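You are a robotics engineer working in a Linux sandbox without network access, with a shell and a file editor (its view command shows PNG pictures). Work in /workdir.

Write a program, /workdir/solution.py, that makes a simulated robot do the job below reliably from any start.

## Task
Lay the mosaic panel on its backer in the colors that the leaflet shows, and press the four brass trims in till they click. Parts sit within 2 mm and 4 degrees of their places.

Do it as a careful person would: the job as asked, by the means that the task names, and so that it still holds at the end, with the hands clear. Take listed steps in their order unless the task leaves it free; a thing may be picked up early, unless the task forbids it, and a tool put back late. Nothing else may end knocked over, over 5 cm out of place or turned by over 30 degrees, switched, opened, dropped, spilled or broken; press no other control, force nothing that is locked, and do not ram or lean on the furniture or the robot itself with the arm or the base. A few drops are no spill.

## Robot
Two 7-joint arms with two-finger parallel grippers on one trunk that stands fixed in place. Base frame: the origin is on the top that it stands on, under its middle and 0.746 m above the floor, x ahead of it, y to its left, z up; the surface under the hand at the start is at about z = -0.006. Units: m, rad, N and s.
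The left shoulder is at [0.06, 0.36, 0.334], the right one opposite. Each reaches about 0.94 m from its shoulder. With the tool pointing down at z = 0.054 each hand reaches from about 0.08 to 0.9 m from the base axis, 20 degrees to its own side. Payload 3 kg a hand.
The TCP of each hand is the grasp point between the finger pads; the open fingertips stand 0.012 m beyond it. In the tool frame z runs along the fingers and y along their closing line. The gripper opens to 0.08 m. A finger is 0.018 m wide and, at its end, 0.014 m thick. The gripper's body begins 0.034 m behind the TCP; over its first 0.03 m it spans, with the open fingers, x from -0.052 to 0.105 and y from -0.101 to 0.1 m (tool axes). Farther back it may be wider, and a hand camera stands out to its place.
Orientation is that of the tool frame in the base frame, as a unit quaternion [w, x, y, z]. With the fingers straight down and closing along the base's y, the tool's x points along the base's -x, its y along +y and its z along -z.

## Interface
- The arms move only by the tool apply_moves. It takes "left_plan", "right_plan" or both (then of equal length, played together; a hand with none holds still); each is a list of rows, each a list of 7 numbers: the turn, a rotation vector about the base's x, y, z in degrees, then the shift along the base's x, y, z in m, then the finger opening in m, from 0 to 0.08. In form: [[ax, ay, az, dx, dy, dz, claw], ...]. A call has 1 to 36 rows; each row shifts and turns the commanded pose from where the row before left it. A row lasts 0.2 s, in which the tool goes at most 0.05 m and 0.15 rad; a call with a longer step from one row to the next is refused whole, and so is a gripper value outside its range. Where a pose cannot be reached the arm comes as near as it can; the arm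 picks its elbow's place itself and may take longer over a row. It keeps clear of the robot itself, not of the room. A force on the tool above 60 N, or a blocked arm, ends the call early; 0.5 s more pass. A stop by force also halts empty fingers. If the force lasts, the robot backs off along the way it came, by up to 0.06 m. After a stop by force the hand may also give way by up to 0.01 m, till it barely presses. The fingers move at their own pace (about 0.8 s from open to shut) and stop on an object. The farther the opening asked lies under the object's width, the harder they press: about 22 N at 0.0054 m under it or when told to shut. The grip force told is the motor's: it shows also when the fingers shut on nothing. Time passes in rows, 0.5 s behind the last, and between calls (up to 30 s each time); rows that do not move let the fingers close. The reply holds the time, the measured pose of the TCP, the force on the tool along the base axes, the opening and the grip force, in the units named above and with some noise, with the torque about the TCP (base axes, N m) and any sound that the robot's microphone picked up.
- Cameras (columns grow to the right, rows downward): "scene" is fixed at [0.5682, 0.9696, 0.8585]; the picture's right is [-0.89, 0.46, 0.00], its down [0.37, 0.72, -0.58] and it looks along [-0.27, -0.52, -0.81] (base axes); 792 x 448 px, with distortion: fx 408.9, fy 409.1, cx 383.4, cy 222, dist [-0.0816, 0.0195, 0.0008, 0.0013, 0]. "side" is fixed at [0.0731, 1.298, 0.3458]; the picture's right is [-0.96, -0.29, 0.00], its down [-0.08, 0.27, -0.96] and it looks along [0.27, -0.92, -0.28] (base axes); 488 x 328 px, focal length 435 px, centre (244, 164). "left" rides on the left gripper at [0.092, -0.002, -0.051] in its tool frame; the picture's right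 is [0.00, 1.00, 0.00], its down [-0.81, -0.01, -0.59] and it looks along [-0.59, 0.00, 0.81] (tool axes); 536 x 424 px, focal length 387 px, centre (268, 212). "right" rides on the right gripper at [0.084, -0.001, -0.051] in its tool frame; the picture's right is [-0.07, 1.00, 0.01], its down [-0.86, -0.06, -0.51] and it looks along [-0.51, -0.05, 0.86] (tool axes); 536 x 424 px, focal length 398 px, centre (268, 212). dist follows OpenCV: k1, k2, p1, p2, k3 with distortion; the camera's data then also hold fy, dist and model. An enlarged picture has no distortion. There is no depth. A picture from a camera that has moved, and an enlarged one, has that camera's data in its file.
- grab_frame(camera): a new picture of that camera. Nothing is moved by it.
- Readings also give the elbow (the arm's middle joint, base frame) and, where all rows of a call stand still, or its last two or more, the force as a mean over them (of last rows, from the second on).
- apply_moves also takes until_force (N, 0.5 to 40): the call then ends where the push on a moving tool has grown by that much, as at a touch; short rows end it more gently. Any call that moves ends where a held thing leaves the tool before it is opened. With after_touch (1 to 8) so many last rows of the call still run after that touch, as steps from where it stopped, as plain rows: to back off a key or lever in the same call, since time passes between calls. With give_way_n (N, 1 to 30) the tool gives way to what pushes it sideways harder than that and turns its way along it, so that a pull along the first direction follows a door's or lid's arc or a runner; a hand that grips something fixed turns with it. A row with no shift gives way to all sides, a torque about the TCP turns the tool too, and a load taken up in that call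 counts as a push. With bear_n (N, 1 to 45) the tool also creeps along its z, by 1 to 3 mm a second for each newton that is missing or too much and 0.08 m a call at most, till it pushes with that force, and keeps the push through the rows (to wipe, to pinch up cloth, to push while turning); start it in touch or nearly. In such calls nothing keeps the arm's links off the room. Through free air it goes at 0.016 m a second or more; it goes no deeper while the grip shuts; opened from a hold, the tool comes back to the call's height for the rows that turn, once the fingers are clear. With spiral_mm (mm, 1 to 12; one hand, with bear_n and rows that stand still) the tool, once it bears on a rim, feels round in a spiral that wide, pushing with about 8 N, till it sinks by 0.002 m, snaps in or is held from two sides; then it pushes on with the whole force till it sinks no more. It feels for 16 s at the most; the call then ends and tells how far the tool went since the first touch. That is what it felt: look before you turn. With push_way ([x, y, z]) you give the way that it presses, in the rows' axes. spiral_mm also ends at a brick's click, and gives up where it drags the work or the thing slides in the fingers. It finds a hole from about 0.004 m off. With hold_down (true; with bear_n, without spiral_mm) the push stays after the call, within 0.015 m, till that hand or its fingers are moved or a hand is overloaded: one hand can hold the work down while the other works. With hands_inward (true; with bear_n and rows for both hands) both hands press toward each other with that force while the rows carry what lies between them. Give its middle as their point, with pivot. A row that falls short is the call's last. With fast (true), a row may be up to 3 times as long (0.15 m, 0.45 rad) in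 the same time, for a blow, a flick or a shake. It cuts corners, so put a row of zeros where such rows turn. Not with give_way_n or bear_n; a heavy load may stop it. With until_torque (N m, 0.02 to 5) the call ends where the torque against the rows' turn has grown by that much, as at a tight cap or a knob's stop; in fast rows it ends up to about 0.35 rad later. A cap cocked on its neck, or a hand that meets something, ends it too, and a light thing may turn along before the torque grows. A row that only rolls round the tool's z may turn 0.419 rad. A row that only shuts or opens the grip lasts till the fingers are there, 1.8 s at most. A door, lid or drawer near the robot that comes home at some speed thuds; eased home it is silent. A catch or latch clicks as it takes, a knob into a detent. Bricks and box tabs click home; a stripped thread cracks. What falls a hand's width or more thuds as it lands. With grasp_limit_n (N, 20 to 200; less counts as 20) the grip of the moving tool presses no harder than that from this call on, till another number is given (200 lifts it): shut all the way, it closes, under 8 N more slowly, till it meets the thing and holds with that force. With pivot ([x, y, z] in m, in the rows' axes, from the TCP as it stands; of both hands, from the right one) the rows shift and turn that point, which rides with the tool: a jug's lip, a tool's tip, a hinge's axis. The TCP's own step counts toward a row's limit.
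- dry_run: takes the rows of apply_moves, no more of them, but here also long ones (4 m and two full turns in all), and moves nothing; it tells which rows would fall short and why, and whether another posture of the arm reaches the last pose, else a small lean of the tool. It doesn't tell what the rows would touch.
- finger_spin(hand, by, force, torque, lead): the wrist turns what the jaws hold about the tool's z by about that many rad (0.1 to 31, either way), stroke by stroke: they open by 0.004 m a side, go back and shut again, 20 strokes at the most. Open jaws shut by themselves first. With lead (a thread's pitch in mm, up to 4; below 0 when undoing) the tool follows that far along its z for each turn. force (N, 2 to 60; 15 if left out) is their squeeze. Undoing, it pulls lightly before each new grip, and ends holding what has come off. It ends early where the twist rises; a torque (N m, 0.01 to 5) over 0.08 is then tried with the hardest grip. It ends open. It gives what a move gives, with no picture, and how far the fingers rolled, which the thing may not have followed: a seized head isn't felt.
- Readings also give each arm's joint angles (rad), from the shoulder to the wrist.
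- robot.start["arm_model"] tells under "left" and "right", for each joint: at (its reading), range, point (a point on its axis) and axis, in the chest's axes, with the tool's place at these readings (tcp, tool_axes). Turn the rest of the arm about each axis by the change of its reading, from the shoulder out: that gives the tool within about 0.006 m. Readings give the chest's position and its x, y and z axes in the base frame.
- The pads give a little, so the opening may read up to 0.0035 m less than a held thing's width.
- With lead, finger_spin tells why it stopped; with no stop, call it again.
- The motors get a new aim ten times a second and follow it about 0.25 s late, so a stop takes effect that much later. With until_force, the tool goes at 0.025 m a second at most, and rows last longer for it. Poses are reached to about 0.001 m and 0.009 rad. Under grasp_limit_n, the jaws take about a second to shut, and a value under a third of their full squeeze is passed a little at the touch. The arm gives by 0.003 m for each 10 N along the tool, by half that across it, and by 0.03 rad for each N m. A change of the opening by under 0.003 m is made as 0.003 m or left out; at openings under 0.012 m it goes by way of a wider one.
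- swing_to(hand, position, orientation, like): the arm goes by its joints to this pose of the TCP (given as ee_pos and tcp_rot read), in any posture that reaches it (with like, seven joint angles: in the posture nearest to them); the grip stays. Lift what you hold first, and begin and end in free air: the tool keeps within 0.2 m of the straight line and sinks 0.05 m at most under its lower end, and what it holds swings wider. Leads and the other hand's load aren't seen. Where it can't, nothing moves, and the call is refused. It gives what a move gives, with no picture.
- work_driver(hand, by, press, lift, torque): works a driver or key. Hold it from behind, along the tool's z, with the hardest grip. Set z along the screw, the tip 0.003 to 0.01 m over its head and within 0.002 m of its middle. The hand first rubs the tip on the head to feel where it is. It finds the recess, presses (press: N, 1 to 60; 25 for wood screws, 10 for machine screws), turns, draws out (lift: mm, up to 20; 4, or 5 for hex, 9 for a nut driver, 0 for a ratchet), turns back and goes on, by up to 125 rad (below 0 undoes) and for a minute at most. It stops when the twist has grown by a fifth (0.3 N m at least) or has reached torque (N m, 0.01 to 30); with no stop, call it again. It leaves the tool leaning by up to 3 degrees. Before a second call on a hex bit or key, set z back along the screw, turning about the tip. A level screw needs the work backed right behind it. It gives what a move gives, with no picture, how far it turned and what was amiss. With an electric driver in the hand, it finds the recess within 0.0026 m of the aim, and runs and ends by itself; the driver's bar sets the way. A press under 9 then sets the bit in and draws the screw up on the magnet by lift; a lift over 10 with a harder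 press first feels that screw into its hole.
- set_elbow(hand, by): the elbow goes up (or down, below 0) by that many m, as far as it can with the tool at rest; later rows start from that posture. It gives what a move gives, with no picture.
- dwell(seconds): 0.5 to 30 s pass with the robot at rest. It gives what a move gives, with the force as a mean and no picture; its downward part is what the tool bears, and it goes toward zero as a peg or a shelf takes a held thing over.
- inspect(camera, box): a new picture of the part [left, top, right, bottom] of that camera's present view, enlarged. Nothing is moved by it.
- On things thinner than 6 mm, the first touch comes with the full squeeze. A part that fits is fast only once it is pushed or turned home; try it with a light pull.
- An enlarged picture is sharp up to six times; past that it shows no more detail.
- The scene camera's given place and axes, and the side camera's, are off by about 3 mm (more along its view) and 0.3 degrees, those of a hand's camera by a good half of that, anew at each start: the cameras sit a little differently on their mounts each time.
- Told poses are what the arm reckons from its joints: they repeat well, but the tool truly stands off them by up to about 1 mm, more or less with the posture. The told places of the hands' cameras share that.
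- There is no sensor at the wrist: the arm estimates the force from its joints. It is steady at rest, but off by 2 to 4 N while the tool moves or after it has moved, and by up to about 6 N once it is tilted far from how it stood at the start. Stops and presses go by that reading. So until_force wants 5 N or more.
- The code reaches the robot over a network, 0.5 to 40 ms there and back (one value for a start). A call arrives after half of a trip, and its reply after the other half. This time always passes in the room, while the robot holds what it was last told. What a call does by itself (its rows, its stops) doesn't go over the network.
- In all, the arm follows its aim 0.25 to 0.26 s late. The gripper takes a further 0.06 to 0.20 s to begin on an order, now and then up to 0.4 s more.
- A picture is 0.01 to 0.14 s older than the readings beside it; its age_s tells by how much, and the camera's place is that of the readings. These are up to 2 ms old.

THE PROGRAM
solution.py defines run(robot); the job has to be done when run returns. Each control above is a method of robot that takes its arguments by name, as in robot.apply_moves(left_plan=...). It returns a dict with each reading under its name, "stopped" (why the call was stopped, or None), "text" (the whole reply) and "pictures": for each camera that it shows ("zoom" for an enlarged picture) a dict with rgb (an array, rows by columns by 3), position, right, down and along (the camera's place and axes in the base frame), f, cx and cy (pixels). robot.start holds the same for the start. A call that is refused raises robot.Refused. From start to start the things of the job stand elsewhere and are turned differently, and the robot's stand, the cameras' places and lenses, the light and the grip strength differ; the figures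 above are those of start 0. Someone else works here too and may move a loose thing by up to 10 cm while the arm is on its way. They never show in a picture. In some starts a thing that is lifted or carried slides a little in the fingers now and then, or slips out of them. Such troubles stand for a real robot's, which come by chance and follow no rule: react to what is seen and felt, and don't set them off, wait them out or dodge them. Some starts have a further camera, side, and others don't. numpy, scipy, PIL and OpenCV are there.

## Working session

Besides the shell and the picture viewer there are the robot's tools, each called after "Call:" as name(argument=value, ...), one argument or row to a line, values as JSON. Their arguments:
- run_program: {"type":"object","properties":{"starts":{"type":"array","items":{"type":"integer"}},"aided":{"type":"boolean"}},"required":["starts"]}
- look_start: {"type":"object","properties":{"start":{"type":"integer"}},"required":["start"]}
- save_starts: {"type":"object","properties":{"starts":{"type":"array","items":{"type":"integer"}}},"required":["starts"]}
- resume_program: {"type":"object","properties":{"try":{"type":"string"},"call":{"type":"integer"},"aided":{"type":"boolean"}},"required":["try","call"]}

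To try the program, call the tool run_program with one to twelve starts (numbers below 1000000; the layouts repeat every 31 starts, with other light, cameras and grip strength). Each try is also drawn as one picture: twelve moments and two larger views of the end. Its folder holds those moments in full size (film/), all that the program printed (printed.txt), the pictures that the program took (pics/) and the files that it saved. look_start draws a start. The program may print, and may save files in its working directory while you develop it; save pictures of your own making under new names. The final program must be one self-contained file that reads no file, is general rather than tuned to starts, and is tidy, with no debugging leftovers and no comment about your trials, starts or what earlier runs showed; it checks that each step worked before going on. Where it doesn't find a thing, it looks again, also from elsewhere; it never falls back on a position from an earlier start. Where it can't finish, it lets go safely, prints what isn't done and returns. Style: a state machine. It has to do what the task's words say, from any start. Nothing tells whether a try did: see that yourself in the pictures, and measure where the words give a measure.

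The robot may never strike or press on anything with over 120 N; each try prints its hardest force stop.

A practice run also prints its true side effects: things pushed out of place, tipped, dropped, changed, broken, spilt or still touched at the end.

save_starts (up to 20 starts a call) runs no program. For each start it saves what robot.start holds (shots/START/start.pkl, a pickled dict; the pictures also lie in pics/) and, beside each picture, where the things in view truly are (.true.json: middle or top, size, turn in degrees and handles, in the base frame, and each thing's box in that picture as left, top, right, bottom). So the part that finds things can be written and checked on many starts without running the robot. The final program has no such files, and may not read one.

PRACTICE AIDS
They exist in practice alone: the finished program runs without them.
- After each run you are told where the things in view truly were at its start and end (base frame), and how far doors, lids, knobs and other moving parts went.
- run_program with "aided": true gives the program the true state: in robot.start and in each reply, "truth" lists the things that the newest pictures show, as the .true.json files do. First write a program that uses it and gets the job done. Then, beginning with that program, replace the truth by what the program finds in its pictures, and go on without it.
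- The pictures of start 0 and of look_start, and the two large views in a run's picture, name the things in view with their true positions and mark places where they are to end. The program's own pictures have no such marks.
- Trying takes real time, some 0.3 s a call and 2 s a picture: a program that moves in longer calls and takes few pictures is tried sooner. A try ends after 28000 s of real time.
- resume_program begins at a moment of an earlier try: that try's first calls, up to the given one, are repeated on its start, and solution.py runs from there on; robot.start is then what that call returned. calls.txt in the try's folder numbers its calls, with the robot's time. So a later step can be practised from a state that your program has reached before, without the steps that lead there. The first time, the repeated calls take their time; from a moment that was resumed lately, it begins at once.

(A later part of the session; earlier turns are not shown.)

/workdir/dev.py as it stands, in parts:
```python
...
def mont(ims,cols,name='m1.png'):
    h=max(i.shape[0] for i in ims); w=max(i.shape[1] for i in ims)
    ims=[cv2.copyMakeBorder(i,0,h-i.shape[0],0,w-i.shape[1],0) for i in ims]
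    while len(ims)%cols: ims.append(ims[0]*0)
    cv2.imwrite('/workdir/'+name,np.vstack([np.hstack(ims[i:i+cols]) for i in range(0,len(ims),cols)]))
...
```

Call:
run_program(
  starts=[310,313,316,319,322,325,328,331,334,337,340],
)

```text
start 310: the program ran to its end; ended at 1051 s after 729 calls; force stops 0; side effects: none; picture: runs/049_start310/film.png
truly, at the start (base frame, m): ribbed backer middle [0.407, 0.365, 0.002], turned -104.0 degrees; long white tile middle [0.407, 0.744, -0.001], turned -88.0 degrees; short black tile middle [0.393, 0.149, -0.001], turned -87.0 degrees; medium brown tile middle [0.355, 0.728, -0.001], turned -113.0 degrees; medium green tile middle [0.308, 0.113, -0.001], turned -167.0 degrees; long brown tile middle [0.521, 0.712, -0.001], turned -98.0 degrees; short white tile middle [0.329, 0.187, -0.001], turned -112.0 degrees; short brown tile middle [0.293, 0.2, -0.001], turned -107.0 degrees; medium white tile middle [0.284, 0.774, -0.001], turned -117.0 degrees; long black tile middle [0.339, 0.613, -0.001], turned 76.0 degrees; long green tile middle [0.434, 0.134, -0.001], turned 85.0 degrees; medium black tile middle [0.386, 0.561, -0.001], turned -123.0 degrees; short brown tile middle [0.195, 0.235, -0.001], turned -92.0 degrees; medium brown tile middle [0.219, 0.587, -0.001], turned -118.0 degrees; short green tile middle [0.459, 0.668, -0.001], turned 121.0 degrees; long white tile middle [0.5, 0.593, -0.001], turned 94.0 degrees
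truly, at the end (base frame, m): ribbed backer middle [0.397, 0.368, 0.002], turned -103.0 degrees; long white tile middle [0.459, 0.415, 0.01], turned -103.0 degrees; short black tile middle [0.443, 0.345, 0.01], turned -104.0 degrees; medium brown tile middle [0.429, 0.287, 0.01], turned -103.0 degrees; medium green tile middle [0.437, 0.432, 0.01], turned -103.0 degrees; long brown tile middle [0.418, 0.35, 0.01], turned -103.0 degrees; short white tile middle [0.402, 0.282, 0.01], turned -103.0 degrees; short brown tile middle [0.415, 0.448, 0.01], turned -103.0 degrees; medium white tile middle [0.402, 0.39, 0.01], turned -103.0 degrees; long black tile middle [0.383, 0.31, 0.01], turned 77.0 degrees; long green tile middle [0.386, 0.432, 0.01], turned 77.0 degrees; medium black tile middle [0.367, 0.351, 0.01], turned -103.0 degrees; short brown tile middle [0.353, 0.293, 0.01], turned -103.0 degrees; medium brown tile middle [0.364, 0.448, 0.01], turned -103.0 degrees; short green tile middle [0.35, 0.391, 0.01], turned -103.0 degrees; long white tile middle [0.334, 0.322, 0.01], turned -103.0 degrees
The mosaic is laid and all four trims have clicked.

start 313: the program ran to its end; ended at 1339 s after 895 calls; force stops 0; side effects: none; picture: runs/049_start313/film.png
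truly, at the start (base frame, m): ribbed backer middle [0.405, 0.46, 0.007], turned -95.0 degrees; long white tile middle [0.479, 0.691, 0.004], turned -102.0 degrees; short black tile middle [0.31, 0.257, 0.004], turned -93.0 degrees; medium brown tile middle [0.434, 0.813, 0.004], turned 100.0 degrees; medium green tile middle [0.514, 0.816, 0.004], turned -108.0 degrees; long brown tile middle [0.229, 0.673, 0.004], turned -111.0 degrees; short white tile middle [0.324, 0.789, 0.004], turned 107.0 degrees; short brown tile middle [0.261, 0.265, 0.004], turned -105.0 degrees; medium white tile middle [0.4, 0.243, 0.004], turned 91.0 degrees; long black tile middle [0.384, 0.835, 0.004], turned -94.0 degrees; long green tile middle [0.309, 0.689, 0.004], turned -105.0 degrees; medium black tile middle [0.156, 0.265, 0.004], turned -90.0 degrees; short brown tile middle [0.222, 0.83, 0.004], turned 50.0 degrees; medium brown tile middle [0.417, 0.669, 0.004], turned -99.0 degrees; short green tile middle [0.449, 0.231, 0.004], turned -103.0 degrees; long white tile middle [0.361, 0.708, 0.004], turned -100.0 degrees
truly, at the end (base frame, m): ribbed backer middle [0.399, 0.466, 0.007], turned -95.0 degrees; long white tile middle [0.337, 0.402, 0.017], turned -94.0 degrees; short black tile middle [0.456, 0.448, 0.017], turned 85.0 degrees; medium brown tile middle [0.449, 0.379, 0.017], turned 85.0 degrees; medium green tile middle [0.435, 0.544, 0.017], turned -95.0 degrees; long brown tile middle [0.427, 0.45, 0.017], turned -95.0 degrees; short white tile middle [0.42, 0.369, 0.017], turned 86.0 degrees; short brown tile middle [0.363, 0.374, 0.017], turned -95.0 degrees; medium white tile middle [0.402, 0.491, 0.017], turned 85.0 degrees; long black tile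 middle [0.394, 0.398, 0.017], turned -94.0 degrees; long green tile middle [0.376, 0.536, 0.017], turned -95.0 degrees; medium black tile middle [0.368, 0.442, 0.017], turned 85.0 degrees; short brown tile middle [0.407, 0.559, 0.017], turned 85.0 degrees; medium brown tile middle [0.349, 0.551, 0.017], turned -95.0 degrees; short green tile middle [0.343, 0.484, 0.017], turned -95.0 degrees; long white tile middle [0.462, 0.528, 0.017], turned -95.0 degrees
pick: the medium tile is not held as it should be
drag: the black medium tile is not where it was
drag: the black medium tile is not where it was
The mosaic is laid and all four trims have clicked.

start 316: the program ran to its end; ended at 2147 s after 1344 calls; force stops 0; side effects: none; picture: runs/049_start316/film.png
truly, at the start (base frame, m): ribbed backer middle [0.369, -0.094, -0.002], turned -98.0 degrees; long white tile middle [0.354, 0.259, -0.004], turned 78.0 degrees; short black tile middle [0.239, -0.307, -0.004], turned 80.0 degrees; medium brown tile middle [0.365, 0.157, -0.004], turned -103.0 degrees; medium green tile middle [0.251, 0.104, -0.004], turned -78.0 degrees; long brown tile middle [0.31, 0.283, -0.004], turned -94.0 degrees; short white tile middle [0.366, -0.281, -0.004], turned -93.0 degrees; short brown tile middle [0.329, -0.364, -0.004], turned -170.0 degrees; medium white tile middle [0.171, 0.271, -0.004], turned -60.0 degrees; long black tile middle [0.259, 0.221, -0.004], turned -67.0 degrees; long green tile middle [0.403, 0.272, -0.004], turned -85.0 degrees; medium black tile middle [0.45, -0.315, -0.004], turned 92.0 degrees; short brown tile middle [0.162, -0.278, -0.004], turned -88.0 degrees; medium brown tile middle [0.441, 0.161, -0.004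], turned -95.0 degrees; short green tile middle [0.319, -0.268, -0.004], turned -88.0 degrees; long white tile middle [0.117, 0.088, -0.004], turned 94.0 degrees
truly, at the end (base frame, m): ribbed backer middle [0.361, -0.093, -0.002], turned -100.0 degrees; long white tile middle [0.42, -0.042, 0.007], turned 80.0 degrees; short black tile middle [0.408, -0.112, 0.007], turned 80.0 degrees; medium brown tile middle [0.397, -0.171, 0.007], turned -100.0 degrees; medium green tile middle [0.398, -0.026, 0.007], turned -100.0 degrees; long brown tile middle [0.383, -0.108, 0.007], turned -100.0 degrees; short white tile middle [0.371, -0.178, 0.007], turned -100.0 degrees; short brown tile middle [0.375, -0.01, 0.007], turned -100.0 degrees; medium white tile middle [0.364, -0.069, 0.007], turned -100.0 degrees; long black tile middle [0.35, -0.151, 0.007], turned -100.0 degrees; long green tile middle [0.346, -0.029, 0.007], turned -100.0 degrees; medium black tile middle [0.332, -0.11, 0.007], turned 80.0 degrees; short brown tile middle [0.321, -0.169, 0.007], turned 80.0 degrees; medium brown tile middle [0.323, -0.013, 0.007], turned -100.0 degrees; short green tile middle [0.313, -0.072, 0.007], turned -100.0 degrees; long white tile middle [0.3, -0.142, 0.007], turned 80.0 degrees
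drag: the brown short tile is not where it was
place: stopped (right hand): the held thing left the tool; the commanded pose is now the measured one
seat: the black short tile of step 2 does not lie flush
seat: the black short tile of step 2 does not lie flush
fish: the short tile was not caught
seat: the black short tile of step 2 does not lie flush
fish: the short tile was not caught
seat: the black short tile of step 2 does not lie flush
seat: the black short tile of step 2 does not lie flush
seat: the black short tile of step 2 does not lie flush
seat: the black short tile of step 2 does not lie flush
fish: the short tile was not caught
seat: the black short tile of step 2 does not lie flush
seat: the black short tile of step 2 does not lie flush
Not done: black short tile of step 2

start 319: the program ran to its end; ended at 1352 s after 907 calls; force stops 0; side effects: none; picture: runs/049_start319/film.png
truly, at the start (base frame, m): ribbed backer middle [0.355, -0.058, 0.005], turned -88.0 degrees; long white tile middle [0.289, 0.159, 0.002], turned 92.0 degrees; short black tile middle [0.071, -0.167, 0.002], turned -75.0 degrees; medium brown tile middle [0.231, 0.328, 0.002], turned -71.0 degrees; medium green tile middle [0.42, 0.301, 0.002], turned -96.0 degrees; long brown tile middle [0.37, -0.424, 0.002], turned -152.0 degrees; short white tile middle [0.268, -0.284, 0.002], turned -70.0 degrees; short brown tile middle [0.382, -0.247, 0.002], turned -78.0 degrees; medium white tile middle [0.043, 0.168, 0.002], turned -128.0 degrees; long black tile middle [0.415, 0.145, 0.002], turned -96.0 degrees; long green tile middle [0.3, 0.309, 0.002], turned 100.0 degrees; medium black tile middle [0.364, 0.28, 0.002], turned -80.0 degrees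; short brown tile middle [0.373, -0.32, 0.002], turned -113.0 degrees; medium brown tile middle [0.338, 0.153, 0.002], turned 109.0 degrees; short green tile middle [0.32, -0.294, 0.002], turned -113.0 degrees; long white tile middle [0.247, 0.142, 0.002], turned 97.0 degrees
truly, at the end (base frame, m): ribbed backer middle [0.343, -0.063, 0.005], turned -88.0 degrees; long white tile middle [0.393, 0.003, 0.014], turned 92.0 degrees; short black tile middle [0.397, -0.073, 0.014], turned 92.0 degrees; medium brown tile middle [0.286, 0.01, 0.014], turned -88.0 degrees; medium green tile middle [0.366, 0.014, 0.014], turned -87.0 degrees; long brown tile middle [0.37, -0.074, 0.014], turned -88.0 degrees; short white tile middle [0.372, -0.15, 0.014], turned -88.0 degrees; short brown tile middle [0.319, -0.152, 0.014], turned -88.0 degrees; medium white tile middle [0.342, -0.039, 0.014], turned -88.0 degrees; long black tile middle [0.345, -0.127, 0.014], turned -88.0 degrees; long green tile middle [0.314, -0.001, 0.014], turned 92.0 degrees; medium black tile middle [0.317, -0.088, 0.014], turned -88.0 degrees; short brown tile middle [0.339, 0.025, 0.014], turned -88.0 degrees; medium brown tile middle [0.399, -0.136, 0.014], turned 92.0 degrees; short green tile middle [0.288, -0.053, 0.014], turned -88.0 degrees; long white tile middle [0.292, -0.129, 0.014], turned 92.0 degrees
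pick: the long tile is not held as it should be
pick: something lies under the fingers
pick: something lies under the fingers
The mosaic is laid and all four trims have clicked.

start 322: the program ran to its end; ended at 1241 s after 842 calls; force stops 0; side effects: none; picture: runs/049_start322/film.png
truly, at the start (base frame, m): ribbed backer middle [0.395, 0.396, 0.006], turned -92.0 degrees; long white tile middle [0.488, 0.605, 0.003], turned -93.0 degrees; short black tile middle [0.487, 0.749, 0.003], turned -109.0 degrees; medium brown tile middle [0.112, 0.673, 0.003], turned -104.0 degrees; medium green tile middle [0.367, 0.759, 0.003], turned 91.0 degrees; long brown tile middle [0.313, 0.651, 0.003], turned -96.0 degrees; short white tile middle [0.385, 0.198, 0.003], turned -117.0 degrees; short brown tile middle [0.256, 0.196, 0.003], turned -100.0 degrees; medium white tile middle [0.335, 0.203, 0.003], turned 89.0 degrees; long black tile middle [0.416, 0.72, 0.003], turned 99.0 degrees; long green tile middle [0.404, 0.039, 0.003], turned -33.0 degrees; medium black tile middle [0.447, 0.165, 0.003], turned 109.0 degrees; short brown tile middle [0.193, 0.179, 0.003], turned -79.0 degrees; medium brown tile middle [0.27, 0.121, 0.003], turned -165.0 degrees; short green tile middle [0.181, 0.704, 0.003], turned -135.0 degrees; long white tile middle [0.434, 0.602, 0.003], turned 95.0 degrees
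truly, at the end (base frame, m): ribbed backer middle [0.387, 0.398, 0.006], turned -92.0 degrees; long white tile middle [0.33, 0.334, 0.015], turned 88.0 degrees; short black tile middle [0.442, 0.384, 0.015], turned -92.0 degrees; medium brown tile middle [0.334, 0.479, 0.015], turned -92.0 degrees; medium green tile middle [0.417, 0.476, 0.015], turned 88.0 degrees; long brown tile middle [0.413, 0.385, 0.015], turned -92.0 degrees; short white tile middle [0.411, 0.306, 0.015], turned -92.0 degrees; short brown tile middle [0.356, 0.308, 0.015], turned -92.0 degrees; medium white tile middle [0.387, 0.424, 0.015], turned 88.0 degrees; long black tile middle [0.384, 0.332, 0.015], turned 88.0 degrees; long green tile middle [0.361, 0.465, 0.015], turned 88.0 degrees; medium black tile middle [0.358, 0.374, 0.015], turned 88.0 degrees; short brown tile middle [0.389, 0.49, 0.015], turned -91.0 degrees; medium brown tile middle [0.439, 0.318, 0.015], turned -92.0 degrees; short green tile middle [0.331, 0.413, 0.015], turned 88.0 degrees; long white tile middle [0.443, 0.462, 0.015], turned 88.0 degrees
fish: the long tile was not caught
The mosaic is laid and all four trims have clicked.

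start 325: the program ran to its end; ended at 1106 s after 755 calls; force stops 1, the hardest at 60 N; side effects: none; picture: runs/049_start325/film.png
truly, at the start (base frame, m): ribbed backer middle [0.376, -0.034, 0.004], turned -91.0 degrees; long white tile middle [0.307, 0.28, 0.001], turned -90.0 degrees; short black tile middle [0.115, 0.078, 0.001], turned -55.0 degrees; medium brown tile middle [0.207, 0.125, 0.001], turned 99.0 degrees; medium green tile middle [0.456, -0.241, 0.001], turned 98.0 degrees; long brown tile middle [0.348, 0.341, 0.001], turned -92.0 degrees; short white tile middle [0.137, 0.255, 0.001], turned 67.0 degrees; short brown tile middle [0.354, -0.252, 0.001], turned -68.0 degrees; medium white tile middle [0.394, -0.225, 0.001], turned 127.0 degrees; long black tile middle [0.432, 0.187, 0.001], turned -91.0 degrees; long green tile middle [0.314, 0.166, 0.001], turned 106.0 degrees; medium black tile middle [0.389, 0.292, 0.001], turned -118.0 degrees; short brown tile middle [0.252, 0.273, 0.001], turned 123.0 degrees; medium brown tile middle [0.368, 0.157, 0.001], turned -88.0 degrees; short green tile middle [0.144, -0.203, 0.001], turned -81.0 degrees; long white tile middle [0.302, -0.239, 0.001], turned -76.0 degrees
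truly, at the end (base frame, m): ribbed backer middle [0.364, -0.038, 0.004], turned -91.0 degrees; long white tile middle [0.31, -0.1, 0.012], turned -91.0 degrees; short black tile middle [0.417, -0.051, 0.012], turned -91.0 degrees; medium brown tile middle [0.312, 0.038, 0.012], turned 89.0 degrees; medium green tile middle [0.391, 0.037, 0.012], turned 89.0 degrees; long brown tile middle [0.39, -0.05, 0.012], turned -91.0 degrees; short white tile middle [0.389, -0.125, 0.012], turned 89.0 degrees; short brown tile middle [0.336, -0.124, 0.012], turned -91.0 degrees; medium white tile middle [0.364, -0.014, 0.012], turned 89.0 degrees; long black tile middle [0.363, -0.101, 0.012], turned -91.0 degrees; long green tile middle [0.339, 0.025, 0.012], turned 89.0 degrees; medium black tile middle [0.337, -0.061, 0.012], turned -91.0 degrees; short brown tile middle [0.365, 0.049, 0.012], turned 89.0 degrees; medium brown tile middle [0.415, -0.114, 0.012], turned -91.0 degrees; short green tile middle [0.311, -0.025, 0.012], turned -91.0 degrees; long white tile middle [0.417, 0.025, 0.012], turned -91.0 degrees
drag: the hand was stopped by force
The mosaic is laid and all four trims have clicked.

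start 328: the program ran to its end; ended at 1399 s after 984 calls; force stops 0; side effects: none; picture: runs/049_start328/film.png
truly, at the start (base frame, m): ribbed backer middle [0.385, -0.044, 0.0], turned -96.0 degrees; long white tile middle [0.324, 0.329, -0.003], turned -90.0 degrees; short black tile middle [0.183, 0.185, -0.003], turned -75.0 degrees; medium brown tile middle [0.255, -0.232, -0.003], turned 97.0 degrees; medium green tile middle [0.497, 0.302, -0.003], turned -100.0 degrees; long brown tile middle [0.468, 0.173, -0.003], turned -99.0 degrees; short white tile middle [0.424, -0.311, -0.003], turned -66.0 degrees; short brown tile middle [0.299, -0.231, -0.003], turned -87.0 degrees; medium white tile middle [0.365, 0.367, -0.003], turned 90.0 degrees; long black tile middle [0.407, 0.206, -0.003], turned 52.0 degrees; long green tile middle [0.254, 0.172, -0.003], turned -106.0 degrees; medium black tile middle [0.42, 0.333, -0.003], turned -86.0 degrees; short brown tile middle [0.088, -0.169, -0.003], turned -121.0 degrees; medium brown tile middle [0.189, 0.318, -0.003], turned 97.0 degrees; short green tile middle [0.368, -0.24, -0.003], turned -81.0 degrees; long white tile middle [0.314, 0.197, -0.003], turned -96.0 degrees
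truly, at the end (base frame, m): ribbed backer middle [0.377, -0.052, 0.0], turned -97.0 degrees; long white tile middle [0.311, -0.112, 0.01], turned -97.0 degrees; short black tile middle [0.433, -0.072, 0.01], turned -97.0 degrees; medium brown tile middle [0.424, -0.14, 0.01], turned 83.0 degrees; medium green tile middle [0.415, 0.026, 0.01], turned -97.0 degrees; long brown tile middle [0.404, -0.068, 0.01], turned -97.0 degrees; short white tile middle [0.394, -0.15, 0.01], turned -97.0 degrees; short brown tile middle [0.388, 0.043, 0.01], turned -96.0 degrees; medium white tile middle [0.38, -0.026, 0.01], turned 83.0 degrees; long black tile middle [0.369, -0.12, 0.01], turned 83.0 degrees; long green tile middle [0.357, 0.02, 0.01], turned -97.0 degrees; medium black tile middle [0.345, -0.075, 0.01], turned -97.0 degrees; short brown tile middle [0.337, -0.143, 0.01], turned 83.0 degrees; medium brown tile middle [0.33, 0.036, 0.01], turned 83.0 degrees; short green tile middle [0.321, -0.032, 0.01], turned -97.0 degrees; long white tile middle [0.442, 0.01, 0.01], turned -97.0 degrees
pick: the medium tile is not held as it should be
place: stopped (right hand): the held thing left the tool; the commanded pose is now the measured one
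pick: the medium tile is not held as it should be
pick: the long tile is not held as it should be
The mosaic is laid and all four trims have clicked.

start 331: the program ran to its end; ended at 1375 s after 924 calls; force stops 3, the hardest at 66 N; side effects: none; picture: runs/049_start331/film.png
truly, at the start (base frame, m): ribbed backer middle [0.344, 0.336, 0.0], turned -91.0 degrees; long white tile middle [0.359, 0.538, -0.003], turned -89.0 degrees; short black tile middle [0.173, 0.125, -0.003], turned -112.0 degrees; medium brown tile middle [0.254, 0.678, -0.003], turned -81.0 degrees; medium green tile middle [0.189, 0.018, -0.003], turned -11.0 degrees; long brown tile middle [0.422, 0.541, -0.003], turned -80.0 degrees; short white tile middle [0.293, 0.73, -0.003], turned 90.0 degrees; short brown tile middle [0.238, 0.131, -0.003], turned -122.0 degrees; medium white tile middle [0.144, 0.685, -0.003], turned -92.0 degrees; long black tile middle [0.338, 0.66, -0.003], turned 88.0 degrees; long green tile middle [0.386, 0.686, -0.003], turned -98.0 degrees; medium black tile middle [0.329, 0.078, -0.003], turned 71.0 degrees; short brown tile middle [0.298, 0.145, -0.003], turned -106.0 degrees; medium brown tile middle [0.263, 0.567, -0.003], turned 94.0 degrees; short green tile middle [0.409, 0.078, -0.003], turned -82.0 degrees; long white tile middle [0.31, 0.544, -0.003], turned -89.0 degrees
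truly, at the end (base frame, m): ribbed backer middle [0.334, 0.336, 0.0], turned -90.0 degrees; long white tile middle [0.388, 0.401, 0.009], turned -90.0 degrees; short black tile middle [0.388, 0.324, 0.009], turned -90.0 degrees; medium brown tile middle [0.387, 0.259, 0.009], turned -90.0 degrees; medium green tile middle [0.361, 0.414, 0.009], turned 89.0 degrees; long brown tile middle [0.36, 0.324, 0.009], turned -90.0 degrees; short white tile middle [0.36, 0.247, 0.009], turned -90.0 degrees; short brown tile middle [0.306, 0.247, 0.009], turned -90.0 degrees; medium white tile middle [0.333, 0.361, 0.009], turned 90.0 degrees; long black tile middle [0.333, 0.272, 0.009], turned -90.0 degrees; long green tile middle [0.307, 0.402, 0.009], turned 90.0 degrees; medium black tile middle [0.306, 0.311, 0.009], turned 90.0 degrees; short brown tile middle [0.334, 0.426, 0.009], turned -90.0 degrees; medium brown tile middle [0.28, 0.414, 0.009], turned 90.0 degrees; short green tile middle [0.279, 0.35, 0.009], turned -90.0 degrees; long white tile middle [0.279, 0.272, 0.009], turned -90.0 degrees
pick: the medium tile is not held as it should be
latch: the hand was stopped by force
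place: the long trim does not go down into its place
The mosaic is laid and all four trims have clicked.

start 334: the program ran to its end; ended at 1861 s after 1135 calls; force stops 1, the hardest at 60 N; side effects: none; picture: runs/049_start334/film.png
truly, at the start (base frame, m): ribbed backer middle [0.342, -0.122, 0.008], turned -92.0 degrees; long white tile middle [0.272, 0.112, 0.005], turned 93.0 degrees; short black tile middle [0.297, -0.32, 0.005], turned -87.0 degrees; medium brown tile middle [0.283, 0.238, 0.005], turned -94.0 degrees; medium green tile middle [0.423, 0.242, 0.005], turned -83.0 degrees; long brown tile middle [0.373, 0.098, 0.005], turned 99.0 degrees; short white tile middle [0.367, -0.319, 0.005], turned -107.0 degrees; short brown tile middle [0.213, -0.309, 0.005], turned -59.0 degrees; medium white tile middle [0.368, 0.249, 0.005], turned 81.0 degrees; long black tile middle [0.319, 0.095, 0.005], turned 89.0 degrees; long green tile middle [0.187, 0.11, 0.005], turned -79.0 degrees; medium black tile middle [0.422, -0.331, 0.005], turned -90.0 degrees; short brown tile middle [0.083, -0.233, 0.005], turned -120.0 degrees; medium brown tile middle [0.328, 0.252, 0.005], turned -98.0 degrees; short green tile middle [0.083, 0.121, 0.005], turned 109.0 degrees; long white tile middle [0.427, 0.104, 0.005], turned 87.0 degrees
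truly, at the end (base frame, m): ribbed backer middle [0.333, -0.126, 0.008], turned -93.0 degrees; long white tile middle [0.395, -0.062, 0.018], turned 87.0 degrees; short black tile middle [0.39, -0.143, 0.018], turned -94.0 degrees; medium brown tile middle [0.281, -0.042, 0.018], turned -94.0 degrees; medium green tile middle [0.367, -0.047, 0.018], turned -93.0 degrees; long brown tile middle [0.361, -0.141, 0.018], turned 87.0 degrees; short white tile middle [0.356, -0.223, 0.018], turned -94.0 degrees; short brown tile middle [0.34, -0.032, 0.018], turned 87.0 degrees; medium white tile middle [0.335, -0.1, 0.018], turned 86.0 degrees; long black tile middle [0.329, -0.195, 0.018], turned 86.0 degrees; long green tile middle [0.309, -0.057, 0.018], turned -93.0 degrees; medium black tile middle [0.304, -0.152, 0.018], turned -94.0 degrees; short brown tile middle [0.299, -0.219, 0.018], turned -93.0 degrees; medium brown tile middle [0.385, -0.211, 0.018], turned -94.0 degrees; short green tile middle [0.277, -0.11, 0.018], turned -93.0 degrees; long white tile middle [0.272, -0.191, 0.018], turned 86.0 degrees
place: stopped (right hand): the held thing left the tool; the commanded pose is now the measured one
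pick: something lies under the fingers
pick: the brass long trim is not where it was
pick: the long trim is not held as it should be
latch: the brass long trim of step 8 has not clicked
The mosaic is laid and all four trims have clicked.

start 337: the program ran to its end; ended at 1362 s after 891 calls; force stops 0; side effects: none; picture: runs/049_start337/film.png
truly, at the start (base frame, m): ribbed backer middle [0.375, 0.1, 0.006], turned -87.0 degrees; long white tile middle [0.223, 0.285, 0.003], turned -52.0 degrees; short black tile middle [0.312, 0.478, 0.003], turned -59.0 degrees; medium brown tile middle [0.359, 0.44, 0.003], turned -94.0 degrees; medium green tile middle [0.486, 0.413, 0.003], turned -85.0 degrees; long brown tile middle [0.39, 0.322, 0.003], turned -93.0 degrees; short white tile middle [0.216, 0.449, 0.003], turned -73.0 degrees; short brown tile middle [0.406, -0.135, 0.003], turned -56.0 degrees; medium white tile middle [0.353, -0.157, 0.003], turned -89.0 degrees; long black tile middle [0.462, 0.307, 0.003], turned -101.0 degrees; long green tile middle [0.404, 0.469, 0.003], turned 95.0 degrees; medium black tile middle [0.291, 0.319, 0.003], turned 91.0 degrees; short brown tile middle [0.096, 0.01, 0.003], turned -96.0 degrees; medium brown tile middle [0.32, -0.098, 0.003], turned -120.0 degrees; short green tile middle [0.263, -0.114, 0.003], turned -99.0 degrees; long white tile middle [0.34, 0.31, 0.003], turned -106.0 degrees
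truly, at the end (base frame, m): ribbed backer middle [0.37, 0.107, 0.006], turned -87.0 degrees; long white tile middle [0.321, 0.041, 0.014], turned 93.0 degrees; short black tile middle [0.424, 0.098, 0.014], turned -87.0 degrees; medium brown tile middle [0.313, 0.179, 0.014], turned -87.0 degrees; medium green tile middle [0.392, 0.183, 0.014], turned -87.0 degrees; long brown tile middle [0.397, 0.096, 0.014], turned -87.0 degrees; short white tile middle [0.401, 0.021, 0.014], turned 93.0 degrees; short brown tile middle [0.365, 0.193, 0.014], turned -87.0 degrees; medium white tile middle [0.369, 0.132, 0.014], turned -87.0 degrees; long black tile middle [0.373, 0.045, 0.014], turned -87.0 degrees; long green tile middle [0.34, 0.168, 0.014], turned 93.0 degrees; medium black tile middle [0.345, 0.082, 0.014], turned 93.0 degrees; short brown tile middle [0.348, 0.019, 0.014], turned -87.0 degrees; medium brown tile middle [0.426, 0.034, 0.014], turned -87.0 degrees; short green tile middle [0.317, 0.117, 0.014], turned -87.0 degrees; long white tile middle [0.419, 0.172, 0.014], turned -87.0 degrees
seat: the black short tile of step 2 does not lie flush
seat: the black short tile of step 2 does not lie flush
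fish: the short tile was not caught
seat: the black short tile of step 2 does not lie flush
The mosaic is laid and all four trims have clicked.

start 340: the program ran to its end; ended at 1212 s after 762 calls; force stops 0; side effects: none; picture: runs/049_start340/film.png
truly, at the start (base frame, m): ribbed backer middle [0.376, -0.088, 0.003], turned -88.0 degrees; long white tile middle [0.38, 0.15, -0.001], turned -96.0 degrees; short black tile middle [0.282, -0.293, -0.001], turned 94.0 degrees; medium brown tile middle [0.248, 0.299, -0.001], turned -82.0 degrees; medium green tile middle [0.204, 0.258, -0.001], turned -82.0 degrees; long brown tile middle [0.157, 0.141, -0.001], turned -78.0 degrees; short white tile middle [0.377, -0.302, -0.001], turned -88.0 degrees; short brown tile middle [0.327, -0.29, -0.001], turned 92.0 degrees; medium white tile middle [0.435, 0.252, -0.001], turned -83.0 degrees; long black tile middle [0.426, 0.137, -0.001], turned -95.0 degrees; long green tile middle [0.217, 0.139, -0.001], turned -97.0 degrees; medium black tile middle [0.357, 0.254, -0.001], turned -102.0 degrees; short brown tile middle [0.144, -0.179, -0.001], turned -55.0 degrees; medium brown tile middle [0.276, 0.173, -0.001], turned -91.0 degrees; short green tile middle [0.429, -0.309, -0.001], turned -86.0 degrees; long white tile middle [0.321, 0.135, -0.001], turned -104.0 degrees
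truly, at the end (base frame, m): ribbed backer middle [0.364, -0.093, 0.003], turned -85.0 degrees; long white tile middle [0.415, -0.02, 0.012], turned -85.0 degrees; short black tile middle [0.423, -0.102, 0.012], turned 95.0 degrees; medium brown tile middle [0.299, -0.017, 0.012], turned -85.0 degrees; medium green tile middle [0.385, -0.009, 0.012], turned -85.0 degrees; long brown tile middle [0.394, -0.104, 0.012], turned -85.0 degrees; short white tile middle [0.401, -0.185, 0.012], turned -85.0 degrees; short brown tile middle [0.355, 0.001, 0.012], turned 95.0 degrees; medium white tile middle [0.361, -0.067, 0.012], turned -85.0 degrees; long black tile middle [0.37, -0.161, 0.012], turned -85.0 degrees; long green tile middle [0.329, -0.028, 0.012], turned -85.0 degrees; medium black tile middle [0.337, -0.122, 0.012], turned -85.0 degrees; short brown tile middle [0.343, -0.191, 0.012], turned 95.0 degrees; medium brown tile middle [0.428, -0.169, 0.012], turned -85.0 degrees; short green tile middle [0.305, -0.085, 0.012], turned -85.0 degrees; long white tile middle [0.313, -0.167, 0.012], turned -85.0 degrees
The mosaic is laid and all four trims have clicked.
```

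```bash
cd /workdir; sed -n 1,72p src/f_find.py; sed -n 106,150p src/f_find.py; ls runs/049_start337/pics | tail -70 | tr '\n' ' '; grep -n -i "snap\|click" runs/049_start337/calls.txt | cut -c1-120 | tail -5; tail -3 runs/049_start337/calls.txt | cut -c1-200
```

```text
def find_stands(views, backer):
    """The line where the mat ends at the feet of the stands, as arrays of y and x."""
    step, (x, y, table) = 3 * MM, backer.pose.pos
    points = grid(flat_pose(x + 0.14, y, table, 0), 0.16, 0.54, step)
    feet = []
    for view in views:
        shade = np.log((view.colours(points) + 1) / mat_colour(view, backer))
        other = (shade[..., 0] - shade[..., 1] > 0.12) | (np.abs(shade[..., 1]) > 0.5)
        seen = view.sees(points, [backer.box])
        stand = ndimage.binary_opening(ndimage.binary_fill_holes(other & seen), np.ones((16, 16)))
        first = stand.argmax(1)
        before = np.arange(len(first)), np.maximum(first - 2, 0)
        feet.append(np.where((first > 2) & view.sees(points[before]), points[0, first, 0], np.nan))
    feet = np.array(feet)
    known = np.isfinite(feet).any(0)
    if known.sum() < 30:
        raise Setback("the leaflet stands were not seen")
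    foot_y, foot_x = points[known, 0, 1], np.nanmedian(feet[:, known], 0)
    slope = np.median((foot_x[25:] - foot_x[:-25]) / (foot_y[25:] - foot_y[:-25]))
    beyond = foot_x - slope * foot_y
    beyond = np.clip(ndimage.median_filter(beyond, 15), *np.median(beyond) + [-0.04, 0.04])
    foot_y, beyond = np.r_[y - 2, foot_y, y + 2], np.pad(ndimage.minimum_filter(beyond, 25), 1, "minimum")
    return foot_y, slope * foot_y + beyond - step


def find_ends(views, backer, room):
    """Where this job's place ends along the table: just beyond a blue tape, or with none, well beyond the parts."""
    points = grid(backer.pose.shifted([-0.06, 0, 0]), 0.58, 0.1, 4 * MM)
    tape = []
    for view in views:
        red, green, blue = np.log((view.colours(points) + 1) / mat_colour(view, backer)).transpose(2, 0, 1)
        tape.extend(room.along(points[(blue - green > 0.14) & (blue > red) & view.sees(points)]))
    middle, ends = room.along(backer.pose.pos), []
    for side in (-1, 1):
        far = [side * (at - middle) for at in tape if side * (at - middle) > 0.3]
        ends.append(middle + side * (np.median(far) + 0.045 if len(far) > 80 else 0.58))
    return ends


def mat_colour(view, backer):
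    x, y, table = aim_point(view, backer.pose.pos[2])
    x = np.clip(backer.pose.pos[0] - 0.06, x - 0.12, x + 0.1)
    area = grid(flat_pose(x, y, table, 0), 0.14, 0.25, 0.01).reshape(-1, 3)
    colour = view.usual_colour(area[np.abs(area[:, 1] - backer.pose.pos[1]) < 0.47], [backer.box])
    if colour is None:
        raise Setback("the mat is out of sight")
    return colour


def colour_gap(tint, pattern):
    """How unlike two colours are. Lightness counts little, as gloss changes it."""
    red, green, blue = np.subtract(tint, pattern)
    return float(np.linalg.norm([red - green, green - blue, (red + green + blue) / 10]))


def is_colour(tint, colour):
    """Whether a tint is near that of a colour, and nearer to it than to the others and to the backer's grey."""
    gap = colour_gap(tint, TINTS[colour])
    return gap < 0.4 and all(gap < colour_gap(tint, other) + 0.04 for other in (*TINTS.values(), (1, 1, 1)))


def top_colour(view, box):
    return view.usual_colour(grid(box.pose * flat_pose(0, 0, box.size[2] / 2, 0), *box.size[:2] * 0.35, 2 * MM))


def flank_colour(view, box):
    """The colour of the long side of a box that faces the camera, or None."""
    _, y, z = box.pose.to_local(view.pose.pos)
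    points = np.linspace([-0.4, np.sign(y) / 2, 0.15], [0.4, np.sign(y) / 2, 0.15], 20) * box.size
    return view.usual_colour(box.pose.to_world(points)) if abs(y) > 0.25 * z else None


def find_stray(views, greys, size, colour, middle, radius, seats, possible):
    """A part that may have fallen anyhow, even into one of the seats, out of views from several sides.

    Gives its box and a score; possible(box, slack) tells where a part can lie.
    """
    faces = [top_colour] + [flank_colour] * (colour == "black")      # a glossy black top can look just like the backer

    def likely(box, slack):
        tints = [seen / grey for view, grey in zip(views, greys) for face in faces
                 if (seen := face(view, box)) is not None]
        return tints and is_colour(min(tints, key=sum), colour) and possible(box, slack)

    def fit(guess, reach):
        box, score = fit_box(views, guess, reach, (5 * MM, 5 * MM, 6 * MM, 0.3, 0.01 / size[0], 0.1))
        return box, score - 0.4 * max(0.0, box.pose.tilt - 0.1)

    guesses = sorted((guess for view in views for guess in lying_shapes(view, size, middle, radius)),
                     key=lambda guess: -guess[0])
    fits = [fit(box, 6 * MM) for box in itertools.islice((box for _, box in guesses if likely(box, 9 * MM)), 40)]
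    fits += [fit(seat, 3 * MM) for seat in seats if np.linalg.norm(seat.pose.pos - middle) < radius]
    return max((found for found in fits if likely(found[0], 3 * MM)), key=lambda found: found[1], default=(None, 0))


def fallen_part(kind, colour, box, table):
    """The part in a box that find_stray gave. Of its roll only as much is kept as a hand can follow."""
    flat = box.levelled()
    if flat.bottom < table + 2.5 * MM:
        part = Part(kind, flat.shifted((table - flat.bottom) * UP), colour)
        return replace(part, stray=part.on_side)
    roll = np.arcsin(box.pose.rot[2, 1])
    excess = roll - np.clip(roll, -0.22, 0.22)
    pose = box.pose.nudged([0, 0, -abs(excess) * box.size[1] / 2, -excess, 0, 0])
    return Part(kind, Box(pose, box.size), colour, stray=True)


def merge_parts(sightings, slots):
    """One part for each of the slots that it can fill, out of sightings that may repeat or contradict each other."""
    parts = []
    for part in sorted(sightings, key=lambda part: -part.score):
        same = next((other for other in parts if part.box.gap(other.box) < -4 * MM), None)
        if same is None:
            parts.append(part)
        elif same.kind == part.kind:
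            same.tint = min(same.tint, part.tint, key=sum)
    cost = np.array([[colour_gap(part.tint, TINTS[slot.colour]) - 0.2 * part.score if part.kind == slot.kind else 9
621_left.json 621_left.png 639_left.json 639_left.png 652_left.json 652_left.png 663_left.json 663_left.png 682_right.json 682_right.png 691_right.json 691_right.png 706_right.json 706_right.png 715_right.json 715_right.png 728_right.json 728_right.png 738_right.json 738_right.png 750_right.json 750_right.png 758_right.json 758_right.png 761_right.json 761_right.png 769_left.json 769_left.png 772_left.json 772_left.png 780_right.json 780_right.png 784_right.json 784_right.png 792_left.json 792_left.png 795_left.json 795_left.png 811_left.json 811_left.png 821_right.json 821_right.png 830_left.json 830_left.png 834_left.json 834_left.png 848_left.json 848_left.png 858_right.json 858_right.png 866_left.json 866_left.png 869_left.json 869_left.png 882_left.json 882_left.png 891_right.json 891_right.png 901_left.json 901_left.png 905_left.json 905_left.png 919_left.json 919_left.png 928_right.json 928_right.png 936_left.json 936_left.png 940_left.json 940_left.png 883 1357.7 s swing_to
884 1359.3 s swing_to
885 1361.5 s swing_to
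```

```bash
cd /workdir && python - <<'E'
import cv2,numpy as np,glob
from dev import mont
ims=[]
for n in '761_right 769_left 772_left 780_right 784_right 792_left 795_left 811_left 848_left 882_left 919_left 940_left'.split():
    im=cv2.resize(cv2.imread(f'runs/049_start337/pics/{n}.png'),None,fx=.7,fy=.7,interpolation=cv2.INTER_AREA); cv2.putText(im,n,(5,20),0,.7,(0,255,255),2); ims.append(im)
mont(ims,4)
E
cat runs/049_start337/pics/769_left.json | head -c 600; ls runs/049_start316/pics | grep png | sort -n | tail -75 | tr '\n' ' '
```

```text
{"position": [0.3581, 0.2363, 0.3226], "right": [0.9492, 0.2986, -0.0999], "down": [0.3092, -0.8241, 0.4746], "along": [0.0595, -0.4813, -0.8745], "f": 356.7, "cx": 268.0, "cy": 212.0, "age_s": 0.016}842_left.png 854_left.png 868_left.png 877_left.png 881_left.png 890_left.png 901_left.png 911_left.png 914_left.png 918_left.png 921_left.png 928_right.png 937_left.png 941_left.png 945_left.png 960_left.png 969_right.png 972_right.png 980_left.png 994_left.png 998_left.png 1008_right.png 1016_left.png 1036_right.png 1040_right.png 1043_right.png 1051_left.png 1066_left.png 1070_left.png 1079_right.png 1088_left.png 1100_left.png 1104_left.png 1108_left.png 1111_left.png 1114_left.png 1122_right.png 1130_right.png 1139_left.png 1143_left.png 1147_left.png 1161_left.png 1166_left.png 1175_right.png 1183_left.png 1191_left.png 1195_left.png 1204_right.png 1212_left.png 1227_left.png 1231_left.png 1235_left.png 1239_left.png 1253_left.png 1257_left.png 1261_left.png 1265_left.png 1279_left.png 1283_left.png 1293_right.png 1301_left.png 1315_left.png 1319_left.png 1322_left.png 1325_left.png 1334_right.png 1342_left.png 1351_left.png 1355_left.png 1359_left.png 1362_left.png 1377_left.png 1385_right.png 1393_left.png 1397_left.png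 
```

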